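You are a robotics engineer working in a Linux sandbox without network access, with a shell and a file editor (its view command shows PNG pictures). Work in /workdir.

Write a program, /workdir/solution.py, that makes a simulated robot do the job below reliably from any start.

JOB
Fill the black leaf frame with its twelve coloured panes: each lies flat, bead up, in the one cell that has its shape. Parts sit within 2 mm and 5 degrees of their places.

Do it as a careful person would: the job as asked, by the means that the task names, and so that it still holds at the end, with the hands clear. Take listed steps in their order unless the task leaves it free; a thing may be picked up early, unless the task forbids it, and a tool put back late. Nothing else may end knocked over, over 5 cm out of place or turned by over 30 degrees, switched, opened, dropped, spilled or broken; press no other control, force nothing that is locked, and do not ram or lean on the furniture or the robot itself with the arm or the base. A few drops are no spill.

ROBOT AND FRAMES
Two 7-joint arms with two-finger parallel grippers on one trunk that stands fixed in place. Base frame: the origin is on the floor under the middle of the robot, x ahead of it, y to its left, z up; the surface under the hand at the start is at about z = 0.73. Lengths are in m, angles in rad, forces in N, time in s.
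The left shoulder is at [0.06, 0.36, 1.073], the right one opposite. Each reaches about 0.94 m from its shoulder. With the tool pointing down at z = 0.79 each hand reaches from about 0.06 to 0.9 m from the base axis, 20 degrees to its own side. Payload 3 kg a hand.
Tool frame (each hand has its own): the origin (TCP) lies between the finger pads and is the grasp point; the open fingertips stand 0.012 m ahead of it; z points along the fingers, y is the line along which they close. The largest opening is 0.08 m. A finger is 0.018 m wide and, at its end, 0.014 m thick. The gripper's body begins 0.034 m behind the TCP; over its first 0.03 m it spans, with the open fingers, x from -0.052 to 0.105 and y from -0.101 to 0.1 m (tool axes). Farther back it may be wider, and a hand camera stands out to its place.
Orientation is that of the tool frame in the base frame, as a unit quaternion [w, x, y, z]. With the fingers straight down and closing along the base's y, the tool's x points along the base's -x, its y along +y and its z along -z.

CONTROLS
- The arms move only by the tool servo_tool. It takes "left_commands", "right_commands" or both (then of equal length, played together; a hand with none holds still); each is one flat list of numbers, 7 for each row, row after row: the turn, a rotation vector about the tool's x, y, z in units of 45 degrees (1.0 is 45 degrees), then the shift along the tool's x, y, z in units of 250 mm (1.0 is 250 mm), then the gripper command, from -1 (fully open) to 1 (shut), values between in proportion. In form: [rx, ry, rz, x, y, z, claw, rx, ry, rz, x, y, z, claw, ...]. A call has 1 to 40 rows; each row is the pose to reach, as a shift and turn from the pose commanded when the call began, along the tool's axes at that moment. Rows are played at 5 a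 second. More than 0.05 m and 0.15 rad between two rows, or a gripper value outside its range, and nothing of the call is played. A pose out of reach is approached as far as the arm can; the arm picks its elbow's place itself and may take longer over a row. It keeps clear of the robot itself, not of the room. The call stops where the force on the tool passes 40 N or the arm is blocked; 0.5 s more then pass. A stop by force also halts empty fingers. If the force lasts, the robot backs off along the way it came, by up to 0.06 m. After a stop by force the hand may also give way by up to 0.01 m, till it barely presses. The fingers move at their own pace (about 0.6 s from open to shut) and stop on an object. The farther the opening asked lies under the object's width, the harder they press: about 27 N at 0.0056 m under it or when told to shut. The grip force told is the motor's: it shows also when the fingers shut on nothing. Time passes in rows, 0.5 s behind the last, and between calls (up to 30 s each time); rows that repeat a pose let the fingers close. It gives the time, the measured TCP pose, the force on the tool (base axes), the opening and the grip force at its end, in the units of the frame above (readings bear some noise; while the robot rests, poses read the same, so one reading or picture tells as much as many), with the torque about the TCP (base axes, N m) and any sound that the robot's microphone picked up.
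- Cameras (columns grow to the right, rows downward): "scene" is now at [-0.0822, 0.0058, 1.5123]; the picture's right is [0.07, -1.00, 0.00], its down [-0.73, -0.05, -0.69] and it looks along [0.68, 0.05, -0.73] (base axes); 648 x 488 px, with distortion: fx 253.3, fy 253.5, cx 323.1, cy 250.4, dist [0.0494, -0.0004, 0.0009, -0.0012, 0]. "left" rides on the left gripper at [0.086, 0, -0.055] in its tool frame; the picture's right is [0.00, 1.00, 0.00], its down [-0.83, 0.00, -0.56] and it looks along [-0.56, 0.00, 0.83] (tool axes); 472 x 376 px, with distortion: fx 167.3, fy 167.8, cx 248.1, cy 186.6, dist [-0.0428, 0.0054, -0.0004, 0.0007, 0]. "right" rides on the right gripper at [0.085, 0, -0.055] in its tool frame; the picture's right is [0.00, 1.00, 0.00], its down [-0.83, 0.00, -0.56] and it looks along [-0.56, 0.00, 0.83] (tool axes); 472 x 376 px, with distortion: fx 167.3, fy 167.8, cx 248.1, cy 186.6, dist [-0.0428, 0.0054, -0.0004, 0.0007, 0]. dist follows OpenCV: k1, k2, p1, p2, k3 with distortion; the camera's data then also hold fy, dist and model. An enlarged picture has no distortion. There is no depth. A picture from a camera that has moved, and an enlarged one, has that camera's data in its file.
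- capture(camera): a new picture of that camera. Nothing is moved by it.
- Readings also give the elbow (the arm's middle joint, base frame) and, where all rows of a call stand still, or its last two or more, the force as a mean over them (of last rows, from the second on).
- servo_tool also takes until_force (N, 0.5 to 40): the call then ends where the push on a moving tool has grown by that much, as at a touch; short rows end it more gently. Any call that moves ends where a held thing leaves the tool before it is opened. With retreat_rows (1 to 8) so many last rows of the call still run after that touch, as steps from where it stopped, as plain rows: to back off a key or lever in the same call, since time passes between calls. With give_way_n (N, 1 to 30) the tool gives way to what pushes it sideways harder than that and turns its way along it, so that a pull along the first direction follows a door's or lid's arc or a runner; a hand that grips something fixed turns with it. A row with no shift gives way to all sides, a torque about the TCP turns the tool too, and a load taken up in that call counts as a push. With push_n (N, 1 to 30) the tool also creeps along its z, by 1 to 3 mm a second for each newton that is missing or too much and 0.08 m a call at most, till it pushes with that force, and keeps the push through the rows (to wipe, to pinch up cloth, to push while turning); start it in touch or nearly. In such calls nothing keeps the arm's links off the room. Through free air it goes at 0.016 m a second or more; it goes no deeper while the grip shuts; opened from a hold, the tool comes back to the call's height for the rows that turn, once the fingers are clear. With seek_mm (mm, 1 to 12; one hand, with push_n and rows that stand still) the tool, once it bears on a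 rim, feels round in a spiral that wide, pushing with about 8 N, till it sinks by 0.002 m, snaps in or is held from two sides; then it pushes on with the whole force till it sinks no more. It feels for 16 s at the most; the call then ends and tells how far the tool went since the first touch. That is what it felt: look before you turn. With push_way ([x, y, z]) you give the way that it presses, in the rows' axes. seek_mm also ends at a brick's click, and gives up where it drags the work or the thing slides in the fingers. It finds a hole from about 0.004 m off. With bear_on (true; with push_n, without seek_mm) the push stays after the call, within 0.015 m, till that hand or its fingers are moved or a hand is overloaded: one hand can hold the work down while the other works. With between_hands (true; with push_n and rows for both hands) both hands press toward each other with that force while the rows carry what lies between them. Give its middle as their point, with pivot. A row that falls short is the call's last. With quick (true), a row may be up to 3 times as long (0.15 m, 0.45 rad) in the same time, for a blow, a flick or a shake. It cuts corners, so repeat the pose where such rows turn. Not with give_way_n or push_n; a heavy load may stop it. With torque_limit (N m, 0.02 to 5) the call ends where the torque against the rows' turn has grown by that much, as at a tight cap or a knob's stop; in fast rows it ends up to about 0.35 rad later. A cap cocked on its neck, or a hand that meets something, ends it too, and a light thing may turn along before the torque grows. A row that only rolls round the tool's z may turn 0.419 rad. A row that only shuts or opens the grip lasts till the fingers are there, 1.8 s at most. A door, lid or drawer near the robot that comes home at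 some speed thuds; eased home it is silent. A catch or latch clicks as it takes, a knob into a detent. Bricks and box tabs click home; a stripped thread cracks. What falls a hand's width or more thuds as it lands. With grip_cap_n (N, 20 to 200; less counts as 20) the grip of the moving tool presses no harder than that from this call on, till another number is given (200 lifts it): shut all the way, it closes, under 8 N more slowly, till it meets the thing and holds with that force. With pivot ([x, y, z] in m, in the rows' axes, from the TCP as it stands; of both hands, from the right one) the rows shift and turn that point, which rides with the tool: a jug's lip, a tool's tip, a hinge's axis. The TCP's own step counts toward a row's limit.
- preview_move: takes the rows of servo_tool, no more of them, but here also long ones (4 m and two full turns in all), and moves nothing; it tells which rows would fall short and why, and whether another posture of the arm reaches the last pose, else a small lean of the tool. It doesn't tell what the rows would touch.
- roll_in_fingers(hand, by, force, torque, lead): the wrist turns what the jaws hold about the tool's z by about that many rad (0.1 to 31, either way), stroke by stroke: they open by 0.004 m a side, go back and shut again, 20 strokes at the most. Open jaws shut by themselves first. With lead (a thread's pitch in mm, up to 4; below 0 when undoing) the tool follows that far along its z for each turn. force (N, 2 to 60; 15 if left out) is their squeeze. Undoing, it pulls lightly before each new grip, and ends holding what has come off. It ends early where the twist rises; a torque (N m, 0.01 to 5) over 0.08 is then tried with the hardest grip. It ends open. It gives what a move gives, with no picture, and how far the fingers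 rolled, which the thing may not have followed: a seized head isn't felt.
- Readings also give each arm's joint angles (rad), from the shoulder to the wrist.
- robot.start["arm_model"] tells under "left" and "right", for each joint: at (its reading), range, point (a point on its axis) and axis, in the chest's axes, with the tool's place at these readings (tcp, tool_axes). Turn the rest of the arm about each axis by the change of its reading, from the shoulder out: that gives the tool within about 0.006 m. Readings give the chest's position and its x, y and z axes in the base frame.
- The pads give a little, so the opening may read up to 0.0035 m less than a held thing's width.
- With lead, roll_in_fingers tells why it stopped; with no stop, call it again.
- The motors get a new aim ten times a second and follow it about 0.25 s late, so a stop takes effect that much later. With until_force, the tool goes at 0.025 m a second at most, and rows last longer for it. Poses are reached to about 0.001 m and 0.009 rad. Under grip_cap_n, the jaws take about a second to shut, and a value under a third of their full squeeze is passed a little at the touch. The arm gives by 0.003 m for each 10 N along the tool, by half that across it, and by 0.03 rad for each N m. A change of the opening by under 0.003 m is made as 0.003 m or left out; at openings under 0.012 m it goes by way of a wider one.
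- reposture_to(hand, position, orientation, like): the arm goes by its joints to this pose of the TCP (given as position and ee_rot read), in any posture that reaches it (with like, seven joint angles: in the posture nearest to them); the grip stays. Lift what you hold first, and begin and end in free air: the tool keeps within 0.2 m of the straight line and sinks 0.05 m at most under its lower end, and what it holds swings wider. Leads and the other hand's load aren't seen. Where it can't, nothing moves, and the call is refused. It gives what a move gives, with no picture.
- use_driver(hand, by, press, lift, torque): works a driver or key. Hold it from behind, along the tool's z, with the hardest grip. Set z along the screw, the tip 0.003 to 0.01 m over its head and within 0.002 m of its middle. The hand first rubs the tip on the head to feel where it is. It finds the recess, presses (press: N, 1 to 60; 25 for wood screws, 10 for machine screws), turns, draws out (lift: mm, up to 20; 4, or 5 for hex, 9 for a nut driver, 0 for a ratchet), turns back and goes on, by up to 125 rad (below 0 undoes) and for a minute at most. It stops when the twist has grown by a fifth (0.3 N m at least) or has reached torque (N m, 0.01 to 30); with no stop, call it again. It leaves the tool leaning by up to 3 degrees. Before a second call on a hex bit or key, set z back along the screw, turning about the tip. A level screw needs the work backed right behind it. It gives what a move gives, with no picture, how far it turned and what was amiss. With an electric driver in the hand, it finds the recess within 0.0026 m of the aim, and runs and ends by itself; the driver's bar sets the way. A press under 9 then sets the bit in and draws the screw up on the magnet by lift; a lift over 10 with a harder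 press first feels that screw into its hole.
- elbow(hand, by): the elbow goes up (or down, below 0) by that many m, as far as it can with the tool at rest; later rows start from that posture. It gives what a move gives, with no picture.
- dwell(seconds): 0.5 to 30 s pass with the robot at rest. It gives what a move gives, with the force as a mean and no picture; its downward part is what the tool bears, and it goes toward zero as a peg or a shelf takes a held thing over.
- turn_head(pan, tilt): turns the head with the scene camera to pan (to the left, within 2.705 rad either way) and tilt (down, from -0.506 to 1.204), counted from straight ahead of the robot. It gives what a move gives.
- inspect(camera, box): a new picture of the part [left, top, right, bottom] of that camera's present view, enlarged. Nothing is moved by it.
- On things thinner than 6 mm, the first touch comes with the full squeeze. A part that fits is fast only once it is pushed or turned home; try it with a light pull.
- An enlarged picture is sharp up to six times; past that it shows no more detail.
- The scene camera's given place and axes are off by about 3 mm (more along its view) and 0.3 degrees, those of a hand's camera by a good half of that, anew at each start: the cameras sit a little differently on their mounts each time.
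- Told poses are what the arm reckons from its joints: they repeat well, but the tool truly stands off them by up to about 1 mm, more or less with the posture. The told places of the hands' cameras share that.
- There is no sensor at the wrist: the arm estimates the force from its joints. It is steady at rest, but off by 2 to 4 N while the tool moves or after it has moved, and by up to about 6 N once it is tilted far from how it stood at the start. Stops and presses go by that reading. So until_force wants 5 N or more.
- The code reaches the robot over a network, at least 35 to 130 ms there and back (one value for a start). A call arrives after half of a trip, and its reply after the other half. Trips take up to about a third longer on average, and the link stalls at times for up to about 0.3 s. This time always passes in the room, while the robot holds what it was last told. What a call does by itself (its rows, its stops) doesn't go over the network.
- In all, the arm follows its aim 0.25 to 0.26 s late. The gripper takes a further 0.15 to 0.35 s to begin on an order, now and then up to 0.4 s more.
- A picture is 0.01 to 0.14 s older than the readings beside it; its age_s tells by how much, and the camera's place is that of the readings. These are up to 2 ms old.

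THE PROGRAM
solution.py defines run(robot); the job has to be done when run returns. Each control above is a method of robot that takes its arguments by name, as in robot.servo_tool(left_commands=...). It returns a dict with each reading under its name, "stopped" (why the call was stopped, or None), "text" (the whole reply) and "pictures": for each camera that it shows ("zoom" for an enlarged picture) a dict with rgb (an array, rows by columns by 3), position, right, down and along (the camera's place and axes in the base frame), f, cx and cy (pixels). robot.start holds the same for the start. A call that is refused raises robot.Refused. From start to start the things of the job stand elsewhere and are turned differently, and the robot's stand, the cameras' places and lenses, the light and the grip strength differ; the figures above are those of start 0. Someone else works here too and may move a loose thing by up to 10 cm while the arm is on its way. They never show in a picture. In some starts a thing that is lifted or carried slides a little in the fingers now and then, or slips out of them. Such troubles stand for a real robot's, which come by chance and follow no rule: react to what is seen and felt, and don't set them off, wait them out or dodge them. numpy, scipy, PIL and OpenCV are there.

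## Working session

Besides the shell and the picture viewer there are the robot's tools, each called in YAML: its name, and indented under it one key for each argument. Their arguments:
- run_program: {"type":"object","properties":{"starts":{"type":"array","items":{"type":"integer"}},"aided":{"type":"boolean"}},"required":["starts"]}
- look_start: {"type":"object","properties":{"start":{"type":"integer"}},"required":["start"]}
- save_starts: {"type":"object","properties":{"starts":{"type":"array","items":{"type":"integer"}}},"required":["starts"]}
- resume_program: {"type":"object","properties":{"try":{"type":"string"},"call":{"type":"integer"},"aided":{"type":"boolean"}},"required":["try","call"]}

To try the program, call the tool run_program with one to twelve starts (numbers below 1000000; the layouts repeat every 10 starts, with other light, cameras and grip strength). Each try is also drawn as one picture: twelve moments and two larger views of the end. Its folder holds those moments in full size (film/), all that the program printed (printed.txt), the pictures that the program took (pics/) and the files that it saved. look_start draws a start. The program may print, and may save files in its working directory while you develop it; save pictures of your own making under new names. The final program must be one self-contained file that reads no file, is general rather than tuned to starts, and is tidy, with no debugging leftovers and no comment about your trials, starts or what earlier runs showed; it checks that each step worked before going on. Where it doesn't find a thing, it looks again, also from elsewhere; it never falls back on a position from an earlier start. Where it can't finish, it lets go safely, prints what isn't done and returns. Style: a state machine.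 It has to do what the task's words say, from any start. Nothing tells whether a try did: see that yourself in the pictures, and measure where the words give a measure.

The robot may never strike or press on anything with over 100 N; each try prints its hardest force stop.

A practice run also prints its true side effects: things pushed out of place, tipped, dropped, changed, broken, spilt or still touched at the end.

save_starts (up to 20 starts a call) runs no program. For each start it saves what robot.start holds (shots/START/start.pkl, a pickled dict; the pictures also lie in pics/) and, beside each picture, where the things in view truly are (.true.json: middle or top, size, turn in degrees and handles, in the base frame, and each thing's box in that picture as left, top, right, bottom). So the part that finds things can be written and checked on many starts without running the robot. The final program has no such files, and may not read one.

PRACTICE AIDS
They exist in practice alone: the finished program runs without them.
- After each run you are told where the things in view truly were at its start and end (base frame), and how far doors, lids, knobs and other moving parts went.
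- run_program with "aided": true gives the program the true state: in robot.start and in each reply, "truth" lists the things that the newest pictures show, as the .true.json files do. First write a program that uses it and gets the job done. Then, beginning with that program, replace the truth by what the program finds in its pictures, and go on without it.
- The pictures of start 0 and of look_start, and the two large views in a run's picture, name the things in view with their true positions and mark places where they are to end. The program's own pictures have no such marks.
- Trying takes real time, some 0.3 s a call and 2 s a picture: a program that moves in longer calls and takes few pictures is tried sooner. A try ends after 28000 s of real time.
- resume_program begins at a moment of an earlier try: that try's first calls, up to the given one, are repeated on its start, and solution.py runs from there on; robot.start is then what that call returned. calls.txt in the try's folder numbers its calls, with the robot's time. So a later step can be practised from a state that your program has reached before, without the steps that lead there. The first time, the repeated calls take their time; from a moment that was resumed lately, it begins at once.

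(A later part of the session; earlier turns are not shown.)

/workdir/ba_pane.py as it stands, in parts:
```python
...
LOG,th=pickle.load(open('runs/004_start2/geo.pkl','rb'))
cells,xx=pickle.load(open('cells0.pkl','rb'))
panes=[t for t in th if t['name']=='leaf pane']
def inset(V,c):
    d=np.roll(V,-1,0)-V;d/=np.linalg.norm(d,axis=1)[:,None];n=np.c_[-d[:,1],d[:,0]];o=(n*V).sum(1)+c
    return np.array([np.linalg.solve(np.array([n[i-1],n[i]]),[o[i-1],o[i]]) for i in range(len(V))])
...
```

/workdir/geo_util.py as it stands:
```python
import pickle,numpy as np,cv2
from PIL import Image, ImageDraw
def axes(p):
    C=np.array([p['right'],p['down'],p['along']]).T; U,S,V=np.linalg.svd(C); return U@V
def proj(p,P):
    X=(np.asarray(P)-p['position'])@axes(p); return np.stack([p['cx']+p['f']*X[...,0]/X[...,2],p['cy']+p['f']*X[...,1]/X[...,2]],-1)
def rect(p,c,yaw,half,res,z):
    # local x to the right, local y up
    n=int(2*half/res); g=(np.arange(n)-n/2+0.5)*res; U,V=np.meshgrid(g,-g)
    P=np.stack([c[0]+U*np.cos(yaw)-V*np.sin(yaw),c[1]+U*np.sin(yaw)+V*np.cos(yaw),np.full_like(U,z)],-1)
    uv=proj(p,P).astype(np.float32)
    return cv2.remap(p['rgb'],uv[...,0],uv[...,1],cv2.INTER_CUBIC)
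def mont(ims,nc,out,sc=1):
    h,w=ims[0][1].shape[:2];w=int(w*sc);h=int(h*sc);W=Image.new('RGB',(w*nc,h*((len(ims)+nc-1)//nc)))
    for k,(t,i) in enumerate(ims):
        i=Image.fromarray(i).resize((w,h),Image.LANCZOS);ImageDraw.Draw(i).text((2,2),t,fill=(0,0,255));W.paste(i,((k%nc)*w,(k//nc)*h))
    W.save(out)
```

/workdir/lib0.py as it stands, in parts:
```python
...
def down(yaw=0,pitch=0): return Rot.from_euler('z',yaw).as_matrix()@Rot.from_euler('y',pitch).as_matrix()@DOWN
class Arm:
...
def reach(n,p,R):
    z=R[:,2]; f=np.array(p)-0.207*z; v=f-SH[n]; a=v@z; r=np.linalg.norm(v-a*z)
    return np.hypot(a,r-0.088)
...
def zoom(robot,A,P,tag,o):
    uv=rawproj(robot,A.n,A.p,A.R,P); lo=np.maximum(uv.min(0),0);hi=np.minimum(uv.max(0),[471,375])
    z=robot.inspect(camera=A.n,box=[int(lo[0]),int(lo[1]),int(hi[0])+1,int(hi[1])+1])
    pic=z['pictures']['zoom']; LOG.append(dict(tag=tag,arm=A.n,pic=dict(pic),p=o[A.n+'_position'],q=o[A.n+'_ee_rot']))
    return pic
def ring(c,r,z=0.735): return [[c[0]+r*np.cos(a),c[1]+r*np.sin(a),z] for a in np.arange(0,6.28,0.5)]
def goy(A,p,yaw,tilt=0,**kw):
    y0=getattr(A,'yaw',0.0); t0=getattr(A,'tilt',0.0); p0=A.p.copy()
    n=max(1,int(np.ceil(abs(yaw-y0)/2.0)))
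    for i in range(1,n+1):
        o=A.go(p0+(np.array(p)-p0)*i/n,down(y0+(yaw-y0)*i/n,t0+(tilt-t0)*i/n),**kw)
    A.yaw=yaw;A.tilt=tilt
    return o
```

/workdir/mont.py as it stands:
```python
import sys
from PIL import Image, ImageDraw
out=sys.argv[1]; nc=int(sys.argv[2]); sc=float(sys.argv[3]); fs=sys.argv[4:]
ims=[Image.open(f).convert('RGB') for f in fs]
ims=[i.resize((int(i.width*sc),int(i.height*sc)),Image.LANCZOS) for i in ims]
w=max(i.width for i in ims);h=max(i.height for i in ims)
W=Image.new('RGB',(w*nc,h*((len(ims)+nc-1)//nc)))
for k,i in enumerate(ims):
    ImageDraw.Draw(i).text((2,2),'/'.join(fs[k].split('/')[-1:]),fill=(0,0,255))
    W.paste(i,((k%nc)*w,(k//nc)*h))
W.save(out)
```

View /workdir/m.png

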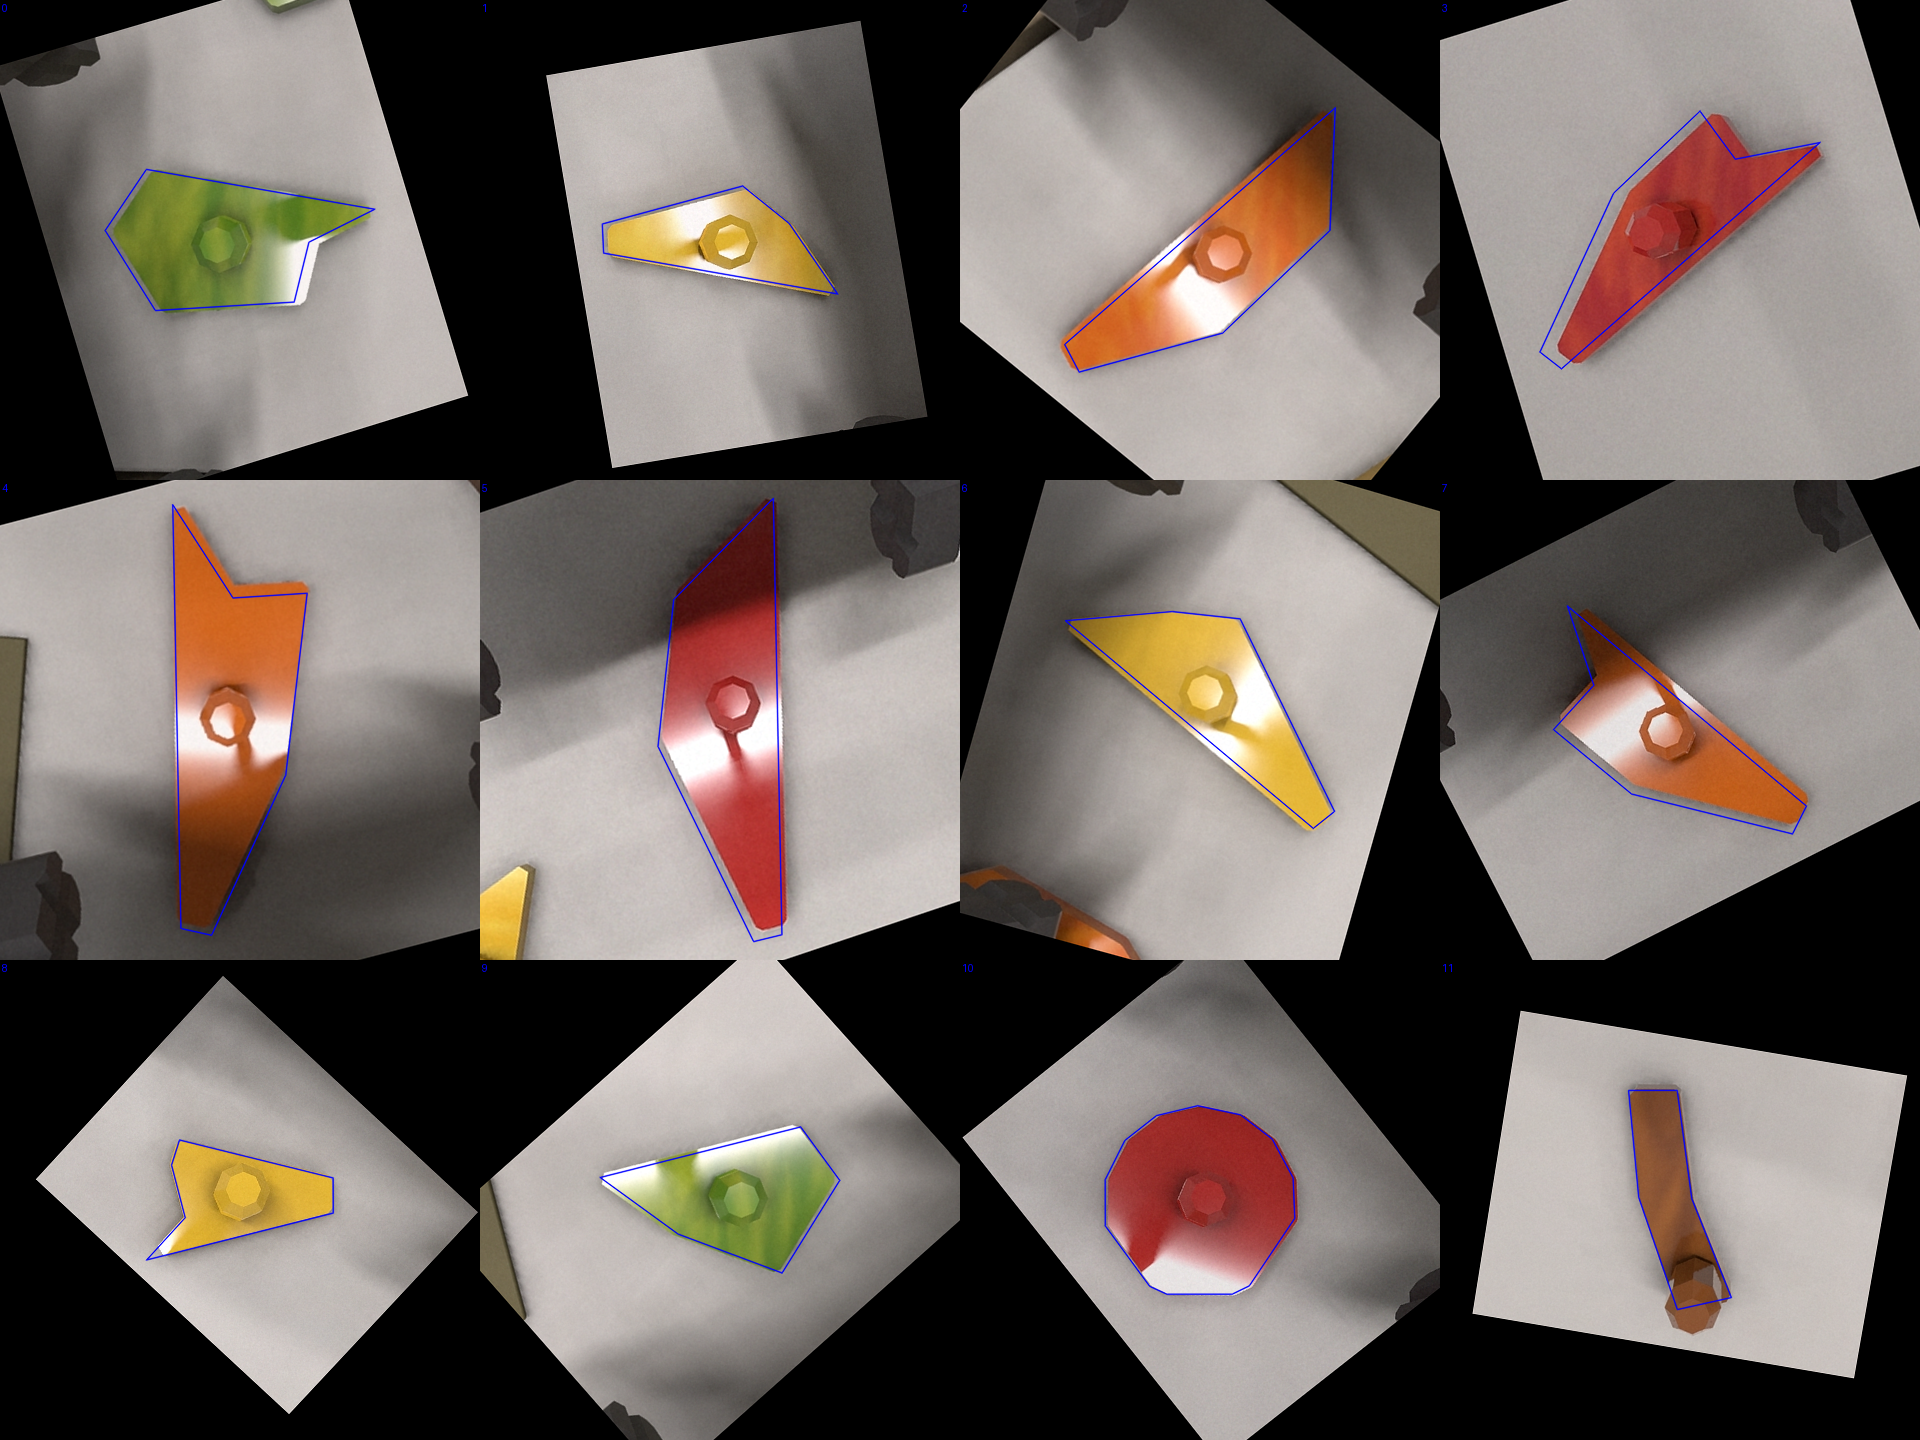

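```bash
cd /workdir; cat > ba_pane2.py <<'EOF'
from ba_pane import *
views=[(int(l['tag'][4:]),l) for l in LOG if l['tag'].startswith('pane')]
NVw=len(views)
# x: clearance, thickness, tablez, | camL 6, camR 6 | pane poses 12*3 | views 6 each
x=np.r_[0.7,4.0,730,xx[8:14],np.zeros(6),np.zeros(36),np.zeros(6*NVw)]
mid=[(inset(c,1.2).max(0)+inset(c,1.2).min(0))/2 for c in cells]
def camv(x,i):
    k,l=views[i];p=l['pic'];C=axes(p);a=3 if l['arm']=='left' else 9;e=x[a:a+6]+x[51+6*i:57+6*i]
    pos=p['position']*1000+C@e[:3];C=C@Rot.from_rotvec(e[3:]/100).as_matrix()
    q=x[15+3*k:18+3*k];R=Rot.from_euler('z',np.radians(panes[k]['yaw'])+q[2]/100).as_matrix()
    t=np.r_[np.array(panes[k]['centre'][:2])*1000+q[:2],x[2]]-R@np.r_[mid[k],0]
    return R.T@(pos-t),R.T@C
def pr(x,i,P):
    pos,C=camv(x,i);X=(P-pos)@C;p=views[i][1]['pic']
    return np.stack([p['cx']+p['f']*X[:,0]/X[:,2],p['cy']+p['f']*X[:,1]/X[:,2]],-1)
base=[inset(c,0.7) for c in cells]
def pts(x,S): return np.c_[S[0]+S[1]*(x[0]-0.7),S[2]*x[1]]
def measure(x,i,w):
    k,l=views[i];pos,C=camv(x,i);P=base[k];Q=[];Nn=[];L=[];D=[];E=[]
    for j in range(len(P)):
        a,b=P[j],P[(j+1)%len(P)];ln=np.linalg.norm(b-a);d=(b-a)/ln;nin=np.array([-d[1],d[0]])
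        t=np.arange(2,ln-2,0.5);fac=-(pos[:2]-a)@nin/pos[2]
        if -0.02<fac<0.25: continue
        for tt in t: Q.append(a+tt*d);Nn.append(nin);L.append(0. if fac>0 else 1.);D.append(d);E.append(j)
    S=[np.array(Q),np.array(Nn),np.array(L),np.array(E)];P=pts(x,S);u=pr(x,i,P);t=pr(x,i,P+np.c_[np.array(D)*.1,np.zeros(len(D))])-u
    t/=np.linalg.norm(t,axis=1)[:,None];n=np.c_[t[:,1],-t[:,0]]
    im=l['pic']['rgb'].astype(float);g=im.max(2)-im.min(2) if 0 else (im[...,0]+im[...,1]*(k in(0,9,1,6,8)))/(1+(k in(0,9,1,6,8)))-im[...,2]
    s=np.arange(-w-2.5,w+2.51,0.25);U=u[:,None]+s[None,:,None]*n[:,None]
    pf=ndi.map_coordinates(g,[U[...,1],U[...,0]],order=3,mode='nearest')
    G=ndi.gaussian_filter1d(pf,3.0,axis=1,order=1)*4
    j=np.argmax(G[:,10:-10],1)+10;r=np.arange(len(j));a,b,c=G[r,j-1],G[r,j],G[r,j+1];sub=0.5*(a-c)/(a-2*b+c-1e-9)
    ok=(b>5)&(b>=a)&(b>=c)&(pf[r,j-10]<25)
    m=u+(s[j]+sub*0.25)[:,None]*n
    return [s_[ok] for s_ in S],m[ok],n[ok]
def res1(x,i,M): S,m,n=M[i];return ((m-pr(x,i,pts(x,S)))*n).sum(1)
if __name__=='__main__':
  x0=x.copy();sig=np.r_[1,2,0.05,[0.3]*3,[.05]*3,[3]*3,[.3]*3,np.full(36,3.),np.tile([0.3]*3+[0.08]*3,NVw)]
  for it,(w,sc) in enumerate([(30,10),(20,5),(12,3),(8,2),(5,1),(3,.5),(2,.3),(2,.3)]):
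    M=[measure(x,i,w) for i in range(NVw)]
    for _ in range(3):
        H=np.diag(1/sig**2);g=(x-x0)/sig**2;rs=[]
        if it<3: H[0,0]=H[1,1]=1e9
        for i,(k,l) in enumerate(views):
            a=3 if l['arm']=='left' else 9
            idx=np.r_[0,1,2,a:a+6,15+3*k:18+3*k,51+6*i:57+6*i];r=res1(x,i,M);J=np.zeros((len(r),len(idx)));rs.append(r)
            for q,j in enumerate(idx):
                y=x.copy();y[j]+=1e-3;J[:,q]=(res1(y,i,M)-r)/1e-3
            W=1/(1+(r/sc)**2)/0.5**2;H[np.ix_(idx,idx)]+=J.T@(J*W[:,None]);g[idx]+=J.T@(W*r)
        x-=np.linalg.solve(H,g)
    print(it,np.median(abs(np.concatenate(rs))).round(3),x[:15].round(2))
  print(x[15:51].reshape(12,3).round(1).tolist());print(x[51:].reshape(-1,6).std(0))
  for k in range(12):
    out=[]
    for j in range(len(cells[k])):
        out.append([round(float(np.median(rs[i][M[i][0][3]==j])),1) for i in range(NVw) if views[i][0]==k and (M[i][0][3]==j).sum()>3])
    print(k,out)
  pickle.dump(x,open('panes0.pkl','wb'))
EOF
time python3 ba_pane2.py
```

```text
0 0.4 [ 7.0000e-01  4.0000e+00  7.2999e+02 -5.3000e-01  3.1400e+00  1.4800e+00
  3.3000e-01 -4.3000e-01  2.0000e-02 -2.0000e+00 -3.0300e+00  1.1800e+00
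 -2.4100e+00  7.0000e-02 -2.2300e+00]
1 0.225 [ 7.00e-01  4.00e+00  7.30e+02 -2.90e-01  3.54e+00  2.07e+00  5.00e-01
 -4.50e-01  1.00e-02 -1.56e+00 -3.38e+00  1.28e+00 -2.65e+00 -1.00e-01
 -7.20e-01]
2 0.167 [ 7.00e-01  4.00e+00  7.30e+02 -3.40e-01  3.69e+00  2.35e+00  5.40e-01
 -3.80e-01  4.00e-02 -1.89e+00 -2.84e+00  1.04e+00 -2.29e+00  1.50e-01
 -3.20e-01]
3 0.149 [ 7.4000e-01  4.4200e+00  7.2999e+02 -2.8000e-01  3.6200e+00  2.2000e+00
  4.1000e-01 -3.8000e-01  5.0000e-02 -2.1100e+00 -1.3800e+00  3.6000e-01
 -1.4000e+00  2.8000e-01 -6.3000e-01]
4 0.113 [ 7.1000e-01  4.7600e+00  7.2998e+02 -3.2000e-01  3.2900e+00  1.4300e+00
  2.1000e-01 -3.3000e-01  8.0000e-02 -2.5400e+00 -5.5000e-01 -6.9000e-01
 -8.7000e-01  5.6000e-01 -4.7000e-01]
5 0.103 [ 6.7000e-01  4.7800e+00  7.2997e+02 -3.8000e-01  3.2100e+00  1.1000e+00
  1.8000e-01 -2.9000e-01  1.1000e-01 -2.1500e+00 -2.9000e-01 -5.2000e-01
 -6.7000e-01  3.5000e-01 -1.4000e-01]
6 0.096 [ 6.7000e-01  4.8100e+00  7.2996e+02 -3.7000e-01  3.1900e+00  1.0200e+00
  1.7000e-01 -2.8000e-01  1.1000e-01 -1.8100e+00 -1.6000e-01 -1.0000e-02
 -5.8000e-01  2.1000e-01 -1.7000e-01]
7 0.09 [ 6.7000e-01  4.8300e+00  7.2997e+02 -3.6000e-01  3.2000e+00  1.0200e+00
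  1.6000e-01 -2.7000e-01  1.1000e-01 -1.6300e+00  1.4000e-01  3.6000e-01
 -3.6000e-01  2.2000e-01 -1.5000e-01]
[[1.8, 0.4, 0.3], [-1.3, 1.1, -0.6], [-0.9, -0.6, 0.3], [-3.4, 1.5, -0.6], [0.7, 0.5, -0.8], [-1.7, 0.2, 0.5], [-1.6, -0.7, 0.0], [-1.6, 2.1, -0.5], [-0.3, 0.1, 0.7], [0.7, 5.3, 0.4], [-0.5, 1.0, -1.0], [0.7, 2.7, 1.2]]
[0.68865812 0.53129725 1.32384855 0.0877419  0.07057641 0.02999434]
0 [[-0.0, -0.0], [0.1, 0.0], [-0.1], [], [0.1], [0.1, 0.0, -0.0]]
1 [[-0.1, 0.0, 0.0], [-0.0, -0.0], [0.0, 0.1], [-0.1, -0.0, -0.1], [-0.0, -0.0, 0.0]]
2 [[0.1, 0.0, -0.0], [-0.0, -0.0, -0.0], [-0.1, -0.0, -0.0], [0.0, 0.0, -0.0], [-0.0, -0.0, -0.0]]
3 [[0.1, 0.0], [-0.1], [0.0, -0.1, -0.0], [0.1, -0.0], [0.0, 0.0, 0.0], [-0.0, -0.1, 0.0]]
4 [[-0.3, -0.1], [-0.1, -0.0, -0.1], [0.0, 0.0, 0.2], [-0.1, -0.0, -0.1], [-0.1, -0.0], [-0.0, 0.0, 0.0]]
5 [[-0.1, 0.1], [0.0, 0.4, -0.0], [-0.1, 0.1, 0.0], [0.1, 1.8, -0.0], [0.1, 0.0]]
6 [[0.2, 0.1, 0.2], [-0.1, -0.1, -0.1], [0.0, -0.1, -0.0], [-0.1, 0.0, -0.0], [-0.0, -0.0, -0.1]]
7 [[-0.0, 0.1, 0.1], [-0.0, -0.0, -0.0], [0.1, -0.0, 0.0], [-0.1, 0.0], [-0.2, -0.0, -0.1], [0.0, -0.0, 0.0]]
8 [[-0.1], [-0.1, 0.0], [0.2, 0.0], [-0.1, -2.1], [0.0, 0.1, -0.2], [-0.0]]
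9 [[0.6, -0.0], [0.3, 0.0], [2.0, 1.1, -0.0], [0.2, 0.1, 0.0], [0.9, 0.7, -0.1]]
10 [[0.0, 0.0], [-0.1, -0.1, -0.0], [-0.1, -0.0, -0.0], [0.1, -0.0, -0.0], [], [0.0, 0.1], [], [-0.1, -0.1, -0.0], [0.1, 0.1], [-0.0, -0.4, -0.4], [0.0, -0.0], [0.2, 0.2, 0.1], [-0.1, -0.0, 0.0]]
11 [[0.1, 0.5], [], [-0.3], [0.5, 0.5], [0.1, 0.1], [-0.0]]
real	0m6.356s
user	0m6.385s
sys	0m0.136s
```

```bash
cd /workdir; sed -i 's/\[(30,10),(20,5),(12,3),(8,2),(5,1),(3,.5),(2,.3),(2,.3)\]/[(40,20),(30,10),(30,10),(30,10),(20,5),(20,5),(20,5),(12,3),(12,3),(8,2),(8,2),(5,1),(5,1),(3,.5),(3,.5),(2,.3),(2,.3),(2,.3)]/; s/x=np.r_\[0.7,4.0/x=np.r_[0.7,4.9/; s/if it<3/if it<8/; s/\/0.5\*\*2;H/\/max(0.5,sc*2)**2;H/; s/^views=/np.set_printoptions(suppress=True,linewidth=200)\nviews=/' ba_pane2.py; python3 ba_pane2.py | tail -16
cat > ba_bead.py <<'EOF'
import ba_pane2 as B
from ba_pane2 import *
from scipy.optimize import minimize
x=pickle.load(open('panes0.pkl','rb'))
def bead_edges(pos,bx,by,ang,r,r2,z1,z2,z0):
    a=ang+np.arange(8)*np.pi/4;c=np.c_[np.cos(a),np.sin(a)]
    rings=[np.c_[c*r+[bx,by],np.full(8,z0)],np.c_[c*r+[bx,by],np.full(8,z1)],np.c_[c*r2+[bx,by],np.full(8,z2)]]
    vis=[]
    for l in (0,1):
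        A,Bq=rings[l],rings[l+1];n=np.cross(np.roll(A,-1,0)-A,Bq-A);vis.append(((pos-A)*n).sum(1)>0)
    E=[]
    for i in range(8):
        j=(i+1)%8
        E.append((rings[2][i],rings[2][j]))
        if vis[0][i] or vis[1][i]: E.append((rings[1][i],rings[1][j]))
        if vis[0][i]: E.append((rings[0][i],rings[0][j]))
        for l in (0,1):
            if vis[l][i] or vis[l][i-1]: E.append((rings[l][i],rings[l+1][i]))
    return np.array(E)
GR={}
def score(i,q,sg):
    if (i,sg) not in GR:
        im=np.log(views[i][1]['pic']['rgb'].astype(np.float32)+20)
        GR[i,sg]=np.concatenate([ndi.gaussian_filter(im,(sg,sg,0),order=(0,1,0)),ndi.gaussian_filter(im,(sg,sg,0),order=(1,0,0))],2)
    if i not in CAM: CAM[i]=camv(x,i)
    pos,C=CAM[i];p=views[i][1]['pic'];E=bead_edges(pos,*q);X=(E-pos)@C;u=X[...,:2]/X[...,2:]*p['f']+[p['cx'],p['cy']]
    d=u[:,1]-u[:,0];L=np.linalg.norm(d,axis=1);n=np.c_[d[:,1],-d[:,0]]/L[:,None];t=np.linspace(.15,.85,8)
    U=(u[:,:1]+t[None,:,None]*d[:,None]).astype(np.float32)
    g=np.stack([ndi.map_coordinates(GR[i,sg][...,c],[U[...,1],U[...,0]],order=1) for c in range(6)],-1).mean(1)
    return np.sqrt(np.linalg.norm(g[:,:3]*n[:,:1]+g[:,3:]*n[:,1:],axis=1)).mean(),u
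CAM={}
def centroid(V):
    W=np.roll(V,-1,0);c=V[:,0]*W[:,1]-V[:,1]*W[:,0];return ((V+W)*c[:,None]).sum(0)/3/c.sum()
out=[];ims=[]
dims=[6.5,4.0,16,19,4.9]
for k in range(12):
    vs=[i for i in range(NVw) if views[i][0]==k];c=centroid(base[k]) if k<11 else np.array([10,-103.])
    best=max((sum(score(i,[c[0]+a,c[1]+b,an]+dims,2.5)[0] for i in vs),c[0]+a,c[1]+b,an) for a in np.arange(-7,7.1,1) for b in np.arange(-7,7.1,1) for an in (0,0.39))
    q=np.r_[best[1:],dims]
    for sg in (2,1):
        q=minimize(lambda q:-sum(score(i,q,sg)[0] for i in vs),q,method='Nelder-Mead',options=dict(initial_simplex=np.vstack([q,q+np.diag([.3,.3,.1,.3,.3,.4,.4,.3])*sg]),maxfev=900,xatol=.01)).x
    out.append(q);print(k,q[:2].round(2),round(np.degrees(q[2])%45,1),q[3:].round(2),'centroid',c.round(2))
    i=vs[1];im=views[i][1]['pic']['rgb'].copy();u=score(i,q,1)[1]
    for e in u: cv2.line(im,tuple(np.int32(e[0]*16)),tuple(np.int32(e[1]*16)),(0,255,255),1,cv2.LINE_AA,4)
    m=u.reshape(-1,2).mean(0);ims.append((str(k),cv2.getRectSubPix(im,(160,160),(float(m[0]),float(m[1])))))
mont(ims,6,'m.png',1.6);pickle.dump(out,open('beads0.pkl','wb'))
EOF
time python3 ba_bead.py
```

```text
16 0.079 [  0.66   4.83 729.96  -0.31   3.29   1.27   0.17  -0.28   0.11  -1.6    0.9    1.26  -0.11   0.28  -0.14]
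17 0.079 [  0.66   4.83 729.96  -0.31   3.29   1.27   0.17  -0.28   0.11  -1.6    0.89   1.26  -0.11   0.28  -0.15]
[[0.4, 0.5, 0.3], [-1.2, 1.1, -0.6], [-0.7, -0.0, 0.3], [-3.3, 1.5, -0.6], [0.9, 1.1, -0.8], [-2.1, 1.6, 0.5], [-1.5, -0.1, -0.0], [-1.5, 2.1, -0.5], [-0.8, 0.1, 0.7], [-0.9, 1.6, 0.5], [-0.4, 0.9, -1.0], [0.8, 3.1, 1.8]]
[0.0993724  0.18694157 0.19094771 0.02664813 0.01434526 0.02348373]
0 [[0.0, -0.0, -0.0], [-0.0, 0.2, 0.0], [0.1, 0.0, -0.1], [-0.0, -0.1], [0.2, 0.1], [-0.0, 0.0, 0.0]]
1 [[-0.1, -0.0, 0.1], [-0.0, 0.0], [0.0, 0.1], [-0.1, 0.0, -0.1], [0.0, 0.0, 0.0]]
2 [[0.2, 0.0, 0.0], [-0.0, 0.0, 0.0], [-0.1, 0.0, -0.0], [0.0, 0.0, 0.0], [-0.0, 0.0, -0.0]]
3 [[0.2, 0.1], [-0.0], [0.0, -0.1, -0.0], [0.1, 0.1], [0.0, 0.1, 0.0], [-0.0, -0.1, 0.0]]
4 [[-0.6, 0.0], [-0.0, -0.1, -0.1], [0.1, 0.1, 0.2], [-0.0, -0.1, -0.0], [-0.0, -0.0], [0.0, 0.0, 0.0]]
5 [[-0.1, 0.0, 0.0], [0.0, 0.0, 0.0], [-0.0, 0.0, 0.0], [0.0, -0.0, 0.0], [0.0, 0.0]]
6 [[0.4, 0.1, 0.2], [-0.0, -0.0, -0.0], [0.0, -0.0, -0.0], [-0.0, 0.0, 0.0], [-0.0, 0.0, -0.0]]
7 [[-0.0, 0.0, 0.1], [0.0, -0.0, -0.0], [0.2, 0.0, 0.1], [-0.1, 0.0], [-0.2, 0.0, -0.1], [0.0, -0.0, 0.0]]
8 [[-0.0, -0.1], [-0.0, 0.0], [0.2, -0.0, 0.0], [-0.1], [0.1, 0.0, -0.1], [-0.0]]
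9 [[0.0], [0.0, -0.0], [-0.0, -0.0, -0.0], [-0.0, -0.0, 0.0], [0.0]]
10 [[0.0, 0.0], [-0.1, -0.1, -0.0], [-0.1, -0.0, -0.0], [0.2, -0.0, -0.0], [], [0.0, 0.1], [], [-0.0, -0.1, -0.0], [0.1, 0.1], [-0.0, -0.3, -0.4], [0.0, -0.0], [0.2, 0.2, 0.1], [-0.1, -0.0, 0.0]]
11 [[0.4, 0.5], [], [-0.1], [0.2, 0.9], [-0.0, 0.3], [-0.3]]
0 [ 44.64 -53.13] 0.3 [ 6.47  3.9  15.79 18.63  5.06] centroid [ 44.8  -53.05]
1 [ 56.87 -26.59] 44.8 [ 6.43  3.95 15.63 18.61  5.38] centroid [ 56.98 -26.68]
2 [61.69 10.52] 43.8 [ 6.41  3.96 15.62 18.58  4.87] centroid [61.83 10.64]
3 [43.28 28.71] 1.2 [ 6.45  3.94 15.58 18.61  5.  ] centroid [43.47 28.85]
4 [12.52 53.2 ] 44.1 [ 6.41  3.97 15.55 18.59  4.89] centroid [12.47 53.28]
5 [-17.52  55.47] 44.7 [ 6.45  3.98 15.59 18.59  4.46] centroid [-17.47  55.6 ]
6 [-46.11  26.52] 44.6 [ 6.42  3.93 15.56 18.54  5.18] centroid [-46.25  26.57]
7 [-60.5    4.36] 43.6 [ 6.48  3.94 15.69 18.5   5.24] centroid [-60.55   4.54]
8 [-53.64 -27.93] 0.3 [ 6.43  3.93 15.63 18.61  5.44] centroid [-53.81 -28.03]
9 [-44.16 -54.39] 0.2 [ 6.47  3.97 15.67 18.64  5.23] centroid [-44.21 -54.4 ]
10 [ -1.36 -27.14] 44.8 [ 6.5   3.95 15.69 18.67  5.58] centroid [ -1.34 -27.18]
11 [   8.38 -100.01] 44.7 [ 6.36  3.96 15.49 18.74  5.37] centroid [  10. -103.]
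real	0m22.444s
user	0m21.543s
sys	0m1.011s
```

View /workdir/m.png

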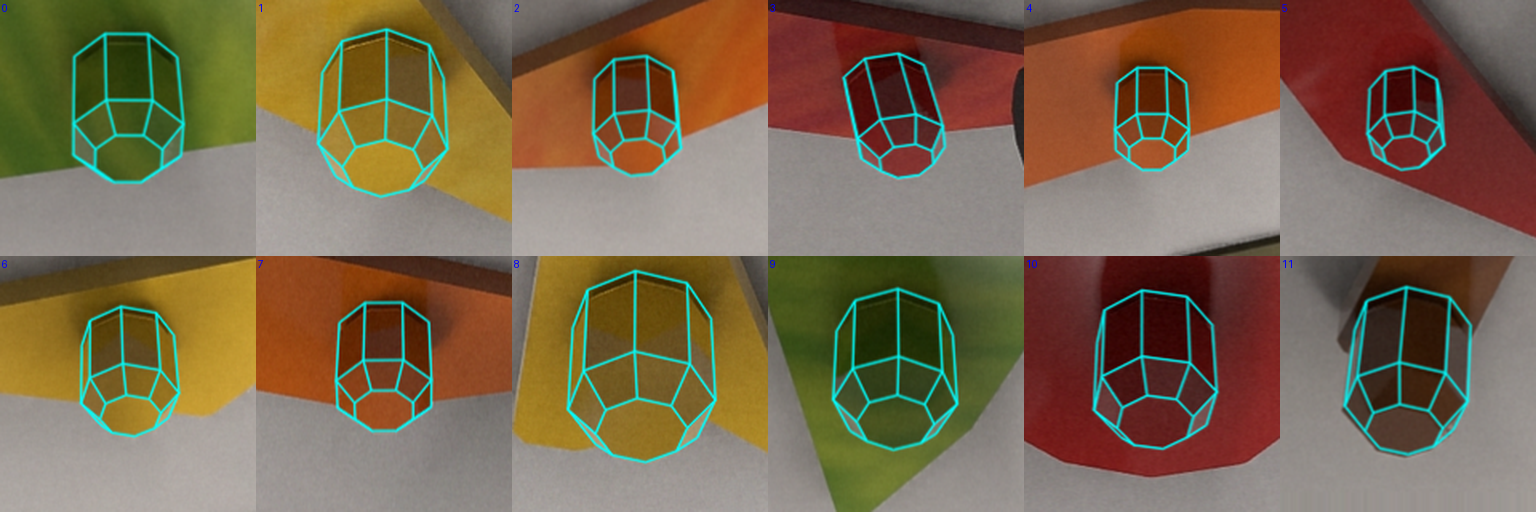

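```bash
cd /workdir; python3 - <<'EOF'
from geo_util import *
import json
p=json.load(open('runs/003_start2/pics/005_zoom.json'));p={k:np.array(v) if isinstance(v,list) else v for k,v in p.items()}
def gr(u,v,z=0.73):
    d=axes(p)@[(u-p['cx'])/p['f'],(v-p['cy'])/p['f'],1];return (p['position']+d*(z-p['position'][2])/d[2]).round(3)
for u,v in [(1112,283),(1162,186),(1724,190),(1803,680),(1300,165)]: print(gr((u-907)/1.4,v/1.4))
for z in (0.9,0.95,1.0): print(gr((1110-907)/1.4,10/1.4,z))
EOF
cat lib0.py > solution.py; cat >> solution.py <<'EOF'
def run(robot):
    L=Arm(robot,'left');Rr=Arm(robot,'right')
    goy(Rr,[0.45,-0.45,1.0],0)
    for x in (0.75,0.76,0.77,0.78,0.79):
        d=L.R.T@(np.array([x,0.0,0.755])-L.p)
        o=robot.preview_move(left_commands=[0,0,0]+[float(v) for v in d/0.25]+[-1]);print(x,reach('left',[x,0,0.755],down()),{k:v for k,v in o.items() if k!='pictures' and k!='truth' and k!='text'} if x==0.79 else '',o['text'][-300:])
    P=np.array([0.755,0.03,0.78]);yaw=-1.2
    goy(L,P+[0,0,0.02],yaw,hold=2);goy(L,P,yaw,hold=2)
    print('x steps')
    for k in (1,2,3,4,3,2,1,0): goy(L,P+[0.0002*k,0,0],yaw,hold=1)
    print('y steps')
    for k in (1,2,3,2,1,0): goy(L,P+[0,0.0003*k,0],yaw,hold=1)
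    print('yaw steps')
    for k in (1,2,3,2,1,0): goy(L,P,yaw+0.003*k,hold=1)
    print('z steps')
    for k in (10,0,-2,-4,-6,10,0,-6): goy(L,P+[0,0,0.001*k],yaw,hold=2)
    # pane 8
    th=robot.start['truth'];th=th['things'] if isinstance(th,dict) else th
    t=[t for t in th if t['name']=='leaf pane'][5];py=np.radians(t['yaw'])
    c=np.array(t['centre'])+Rot.from_euler('z',py).apply([0.0035,0.0,0]);yaw=py-np.radians(22.5)
    goy(L,[c[0],c[1],0.79],yaw,g=0.25,hold=3)
    o=goy(L,[c[0],c[1],0.779],yaw)
    robot.capture(camera='left');zoom(robot,L,ring(c,0.07),'hover',o)
    o=goy(L,[c[0],c[1],0.749],yaw,step=0.01,hold=2)
    o=goy(L,L.p,yaw,g=1,hold=4);print(o['text'])
    robot.capture(camera='left');zoom(robot,L,ring(c,0.06),'shut',o)
    o=goy(L,[c[0],c[1],0.779],yaw,step=0.01,hold=2)
    zoom(robot,L,ring(c,0.06,0.765),'lift',o);zoom(robot,L,ring(c,0.025,0.775),'lift',o)
    s=robot.start['pictures']['scene'];X=(L.p-s['position'])@np.array([s['right'],s['down'],s['along']]).T;u=X[:2]/X[2]*s['f']+[s['cx'],s['cy']]
    robot.inspect(camera='scene',box=[int(u[0]-30),int(u[1]-25),int(u[0]+30),int(u[1]+20)])
    print('press')
    for z in (0.751,0.7495,0.749,0.7485,0.748,0.747,0.746,0.745,0.749): o=goy(L,[c[0],c[1],z],yaw,step=0.01,hold=2)
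    o=goy(L,L.p,yaw,g=0.55,hold=4)
    zoom(robot,L,ring(c,0.06),'open',o)
    o=goy(L,[c[0],c[1],0.779],yaw,step=0.01,hold=2)
    pickle.dump((LOG,th),open('geo.pkl','wb'))
EOF
```

```text
[0.751 0.451 0.73 ]
[0.939 0.447 0.73 ]
[ 1.017 -0.266  0.73 ]
[ 0.346 -0.267  0.73 ]
[1.005 0.28  0.73 ]
[1.066 0.521 0.9  ]
[0.972 0.479 0.95 ]
[0.879 0.438 1.   ]
```

run_program:
  starts: [0]
  aided: true

```text
start 0: the program ran to its end; ended at 62 s after 61 calls; force stops 0; side effects: none; picture: runs/005_start0/film.png
truly, at the start (base frame, m): leaf pane middle [0.533, -0.236, 0.739], turned -11.0 degrees; leaf pane middle [0.715, 0.188, 0.739], turned -173.0 degrees; leaf pane middle [0.701, -0.254, 0.739], turned 141.0 degrees; leaf pane middle [0.872, 0.282, 0.739], turned 135.0 degrees; leaf pane middle [0.841, -0.162, 0.739], turned -102.0 degrees; leaf pane middle [0.682, 0.254, 0.739], turned 85.0 degrees; leaf pane middle [0.695, -0.175, 0.739], turned 38.0 degrees; leaf pane middle [0.845, 0.191, 0.739], turned 32.0 degrees; leaf pane middle [0.528, 0.147, 0.739], turned 112.0 degrees; leaf pane middle [0.484, -0.074, 0.739], turned -82.0 degrees; leaf pane middle [0.599, 0.175, 0.739], turned 68.0 degrees; leaf pane middle [0.795, -0.256, 0.74], turned 71.0 degrees; leaf frame middle [0.71, 0.009, 0.736], turned -90.0 degrees; large silicone mat middle [0.71, 0.01, 0.731], turned -90.0 degrees; letter s block middle [0.675, 0.385, 0.742], turned -65.0 degrees; letter n block middle [0.61, 0.445, 0.742], turned -165.0 degrees
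truly, at the end (base frame, m): leaf pane middle [0.533, -0.236, 0.739], turned -11.0 degrees; leaf pane middle [0.715, 0.188, 0.739], turned -173.0 degrees; leaf pane middle [0.701, -0.254, 0.739], turned 141.0 degrees; leaf pane middle [0.872, 0.282, 0.739], turned 135.0 degrees; leaf pane middle [0.841, -0.162, 0.739], turned -102.0 degrees; leaf pane middle [0.682, 0.254, 0.739], turned 85.0 degrees; leaf pane middle [0.695, -0.175, 0.739], turned 38.0 degrees; leaf pane middle [0.845, 0.191, 0.739], turned 32.0 degrees; leaf pane middle [0.528, 0.147, 0.739], turned 112.0 degrees; leaf pane middle [0.484, -0.074, 0.739], turned -82.0 degrees; leaf pane middle [0.599, 0.175, 0.739], turned 68.0 degrees; leaf pane middle [0.795, -0.256, 0.74], turned 71.0 degrees; letter s block middle [0.675, 0.385, 0.742], turned -65.0 degrees; letter a block middle [0.75, 0.43, 0.742], turned 80.0 degrees; letter n block middle [0.61, 0.445, 0.742], turned -165.0 degrees; large silicone mat middle [0.71, 0.01, 0.731], turned -90.0 degrees
0.2 -0.2] rot [-0.001   0.0017  0.0003] None [0.2, 0.3, -0.1] 0.0303 []
left t 46.0 go [0.6823 0.2575 0.749 ] err [-0.5  0.2 -0.2] rot [0.0017 0.001  0.0003] None [0.0, 0.4, 0.0] 0.0121 []
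time: 46.0
left_position: [0.6818, 0.2577, 0.7488]
left_ee_rot: [0.0, -0.519, 0.855, 0.001]
left_force: [0.0, 0.4, 0.0]
left_mean force: [0.16, 0.17, 0.01]
left_ft_torque: [-0.04, 0.01, 0.03]
left_width: 0.0121
left_gripper_force: 27.3
left_joint angles: [0.361, 0.773, -0.195, 1.847, 0.265, 0.548, 1.086]
left_elbow: [0.3261, 0.2769, 1.243]
right_position: [0.4497, -0.45, 0.9996]
right_ee_rot: [0.0, 0.0, 1.0, 0.0]
right_force: [0.6, -0.1, -0.1]
right_mean force: [0.61, -0.06, -0.11]
right_ft_torque: [0.06, 0.07, -0.13]
right_width: 0.0801
right_gripper_force: 0.1
right_joint angles: [-0.044, -0.356, -0.185, 2.641, -0.086, 0.852, -0.162]
right_elbow: [0.025, -0.3741, 1.397]
left joints allow a turn about the tool's z of: [5.411, -1.396]
chest position: [-0.0001, 0.0001, 1.0732]
chest axes: [[1.0, 0.0, 0.0], [0.0, 1.0, 0.0], [0.0, 0.0, 1.0]]
head pan, tilt: [0.072, 0.815]
left t 47.9 go [0.6823 0.2575 0.779 ] err [-0.6 -0.4 -0.2] rot [-0.001   0.0017  0.0003] None [0.1, -0.3, -1.9] 0.0121 []
press
left t 49.6 go [0.6823 0.2575 0.751 ] err [-0.4  0.  -0.2] rot [-0.001   0.0017  0.0003] None [0.4, 1.3, -0.2] 0.0121 []
left t 50.7 go [0.6823 0.2575 0.7495] err [-0.5  0.  -0.2] rot [-0.001   0.0017  0.0003] None [0.3, 1.1, 0.1] 0.0121 []
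left t 51.8 go [0.6823 0.2575 0.749 ] err [-0.5  0.   0.3] rot [-0.001   0.0017  0.0003] None [0.1, 1.3, 0.0] 0.0121 []
left t 53.0 go [0.6823 0.2575 0.7485] err [-0.4 -0.1  0.3] rot [0.0017 0.001  0.0003] None [0.5, 1.0, 1.3] 0.0121 []
left t 54.1 go [0.6823 0.2575 0.748 ] err [-0.4 -0.1  0.8] rot [0.0017 0.001  0.0003] None [-0.1, 1.0, 2.6] 0.0121 []
left t 55.3 go [0.6823 0.2575 0.747 ] err [-0.2 -0.1  1.8] rot [0.     0.     0.0003] None [-0.9, 1.1, 4.5] 0.0121 []
left t 56.4 go [0.6823 0.2575 0.746 ] err [ 0.2 -0.3  2.7] rot [0.     0.     0.0003] None [-1.2, 1.4, 6.2] 0.0121 []
left t 57.6 go [0.6823 0.2575 0.745 ] err [ 0.2 -0.3  3.7] rot [0.     0.     0.0003] None [0.0, 1.4, 7.8] 0.0121 []
left t 58.7 go [0.6823 0.2575 0.749 ] err [-1.  -0.4 -0.2] rot [0.     0.     0.0003] None [0.3, 1.0, -0.2] 0.0121 []
left t 60.6 go [0.6823 0.2575 0.749 ] err [-1.  -0.4 -0.2] rot [0.     0.     0.0003] None [0.6, 0.9, -1.0] 0.018 []
left t 62.5 go [0.6823 0.2575 0.779 ] err [-0.8 -0.6 -0.2] rot [0.     0.     0.0003] None [1.0, 0.3, -1.0] 0.018 []
```

```bash
cd /workdir; head -50 runs/005_start0/printed.txt | cut -c1-420 | sed 's/ None / /'; cd runs/005_start0/pics; python3 ../../../mont.py /workdir/m.png 4 1 0[1-9]*.png
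```

```text
right t 2.4 go [ 0.45 -0.45  1.  ] err [-0.3 -0.3 -0.5] rot [0.002 0.    0.   ] [0.7, 0.8, 0.3] 0.0801 []
0.75 0.6991351472336881  every row is in reach
0.76 0.7079033639380116  every row is in reach
0.77 0.7167005747699663  every row is in reach
0.78 0.7255258320319224  left hand would fall short: row 1 (row 1: the arm is stretched; short by 0.007 m and 0.0 rad; no clear posture reaches the last pose from here; it does with the tool turned by [0.0, -0.524, 0.0] rad about the base axes)
0.79 0.7343782259533044 {'stopped': None, 'left hand would fall short': 'row 1 (row 1: the arm is stretched; short by 0.018 m and 0.0 rad; no clear posture reaches the last pose from here; it does with the tool turned by [0.0, -0.524, 0.0] rad about the base axes)'} left hand would fall short: row 1 (row 1: the arm is stretched; short by 0.018 m and 0.0 rad; no clear posture reaches the last pose from here; it does w
left t 5.9 go [0.755 0.03  0.8  ] err [-0.9  0.4  0. ] rot [0.     0.     0.0018] [-0.1, -0.1, -0.7] 0.0801 []
left t 7.1 go [0.755 0.03  0.78 ] err [-0.1  0.1  0.2] rot [0.     0.     0.0018] [0.2, 2.1, -0.2] 0.0801 []
x steps
left t 8.0 go [0.7552 0.03   0.78  ] err [-0.4  0.1  0.2] rot [0.     0.     0.0018] [0.2, 1.9, -0.1] 0.0801 []
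left t 8.9 go [0.7554 0.03   0.78  ] err [-0.6  0.1  0.2] rot [0.     0.     0.0018] [0.1, 2.0, -0.3] 0.0801 []
left t 9.9 go [0.7556 0.03   0.78  ] err [-0.8  0.1  0.2] rot [0.     0.     0.0018] [0.2, 2.0, -0.1] 0.0801 []
left t 10.8 go [0.7558 0.03   0.78  ] err [ 0.  -0.1 -0.2] rot [0.     0.     0.0018] [-0.4, 1.5, 0.2] 0.0801 []
left t 11.8 go [0.7556 0.03   0.78  ] err [ 0.3 -0.1  0. ] rot [0.     0.     0.0018] [-0.6, 1.4, -0.1] 0.0801 []
left t 12.7 go [0.7554 0.03   0.78  ] err [-0.2  0.2 -0.1] rot [0.     0.     0.0018] [-0.1, 1.9, -0.1] 0.0801 []
left t 13.7 go [0.7552 0.03   0.78  ] err [ 0.   0.2 -0.1] rot [0.     0.     0.0018] [0.1, 2.1, 0.0] 0.0801 []
left t 14.6 go [0.755 0.03  0.78 ] err [ 0.2  0.2 -0.1] rot [0.     0.     0.0018] [-0.1, 1.8, -0.1] 0.0801 []
y steps
left t 15.5 go [0.755  0.0303 0.78  ] err [ 0.2 -0.1 -0.1] rot [0.     0.     0.0018] [0.1, 2.0, -0.1] 0.0801 []
left t 16.5 go [0.755  0.0306 0.78  ] err [ 0.2 -0.4 -0.1] rot [0.     0.     0.0018] [-0.1, 1.9, 0.1] 0.0801 []
left t 17.4 go [0.755  0.0309 0.78  ] err [0.2 0.  0. ] rot [0.     0.     0.0018] [0.0, 1.8, 0.4] 0.0801 []
left t 18.4 go [0.755  0.0306 0.78  ] err [ 0.1  0.3 -0.2] rot [0.     0.     0.0018] [0.1, 1.3, 0.6] 0.0801 []
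left t 19.3 go [0.755  0.0303 0.78  ] err [ 0.1 -0.4 -0.3] rot [0.     0.     0.0018] [0.2, 1.5, 0.8] 0.0801 []
left t 20.2 go [0.755 0.03  0.78 ] err [ 0.2 -0.1 -0.1] rot [0.     0.     0.0018] [0.3, 1.6, 0.8] 0.0801 []
yaw steps
left t 21.2 go [0.755 0.03  0.78 ] err [ 0.2 -0.1 -0.2] rot [ 0.      0.     -0.0012] [0.1, 1.6, 0.9] 0.0801 []
left t 22.1 go [0.755 0.03  0.78 ] err [ 0.2 -0.1 -0.2] rot [0.    0.    0.003] [0.4, 1.1, 1.0] 0.0801 []
left t 23.1 go [0.755 0.03  0.78 ] err [ 0.2 -0.1 -0.1] rot [0. 0. 0.] [0.4, 1.0, 1.2] 0.0801 []
left t 24.0 go [0.755 0.03  0.78 ] err [ 0.2 -0.1 -0.1] rot [0.    0.    0.003] [0.3, 1.0, 1.0] 0.0801 []
left t 24.9 go [0.755 0.03  0.78 ] err [ 0.2  0.  -0.1] rot [ 0.      0.     -0.0012] [0.5, 0.9, 0.8] 0.0801 []
left t 25.9 go [0.755 0.03  0.78 ] err [ 0.2 -0.1 -0.2] rot [0.     0.     0.0018] [0.6, 1.1, 0.6] 0.0801 []
z steps
left t 27.0 go [0.755 0.03  0.79 ] err [-0.8 -0.4 -0.4] rot [0.     0.     0.0018] [0.3, 1.5, -1.3] 0.0801 []
left t 28.2 go [0.755 0.03  0.78 ] err [-0.6 -0.2 -0.2] rot [0.     0.     0.0018] [1.0, 1.5, 0.1] 0.0801 []
left t 29.3 go [0.755 0.03  0.778] err [-0.5 -0.6 -0.1] rot [0.     0.     0.0018] [0.1, 1.2, -0.7] 0.0801 []
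left t 30.5 go [0.755 0.03  0.776] err [-0.6 -0.4  0. ] rot [0.     0.     0.0018] [0.1, 0.2, -0.8] 0.0801 []
left t 31.6 go [0.755 0.03  0.774] err [-0.3 -0.4 -0.3] rot [0.     0.     0.0018] [0.1, 0.4, -1.2] 0.0801 []
left t 32.8 go [0.755 0.03  0.79 ] err [-0.7 -0.6 -0.1] rot [0.     0.     0.0018] [1.2, 0.6, 0.3] 0.0801 []
left t 33.9 go [0.755 0.03  0.78 ] err [-0.4 -0.4 -0.2] rot [0.     0.     0.0018] [-0.8, 0.4, -0.1] 0.0801 []
left t 35.0 go [0.755 0.03  0.774] err [-0.4 -0.3 -0.1] rot [0.     0.     0.0018] [0.4, 0.3, 0.1] 0.0801 []
left t 38.2 go [0.7187 0.1437 0.782 ] err [-0.3 -0.3 -0.4] rot [-0.0039  0.0041  0.0026] [0.0, 1.0, -0.6] 0.0303 []
left t 41.3 go [0.6823 0.2575 0.79  ] err [-0.6  0.  -0.4] rot [-0.001   0.0017  0.0003] [0.7, 0.5, -0.4] 0.0303 []
left t 42.3 go [0.6823 0.2575 0.779 ] err [-0.4 -0.1  0.3] rot [0.0017 0.001  0.0003] [0.2, 1.2, -0.2] 0.0303 []
left t 44.1 go [0.6823 0.2575 0.749 ] err [-0.5  0.2 -0.2] rot [-0.001   0.0017  0.0003] [0.2, 0.3, -0.1] 0.0303 []
left t 46.0 go [0.6823 0.2575 0.749 ] err [-0.5  0.2 -0.2] rot [0.0017 0.001  0.0003] [0.0, 0.4, 0.0] 0.0121 []
time: 46.0
left_position: [0.6818, 0.2577, 0.7488]
left_ee_rot: [0.0, -0.519, 0.855, 0.001]
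left_force: [0.0, 0.4, 0.0]
left_mean force: [0.16, 0.17, 0.01]
```

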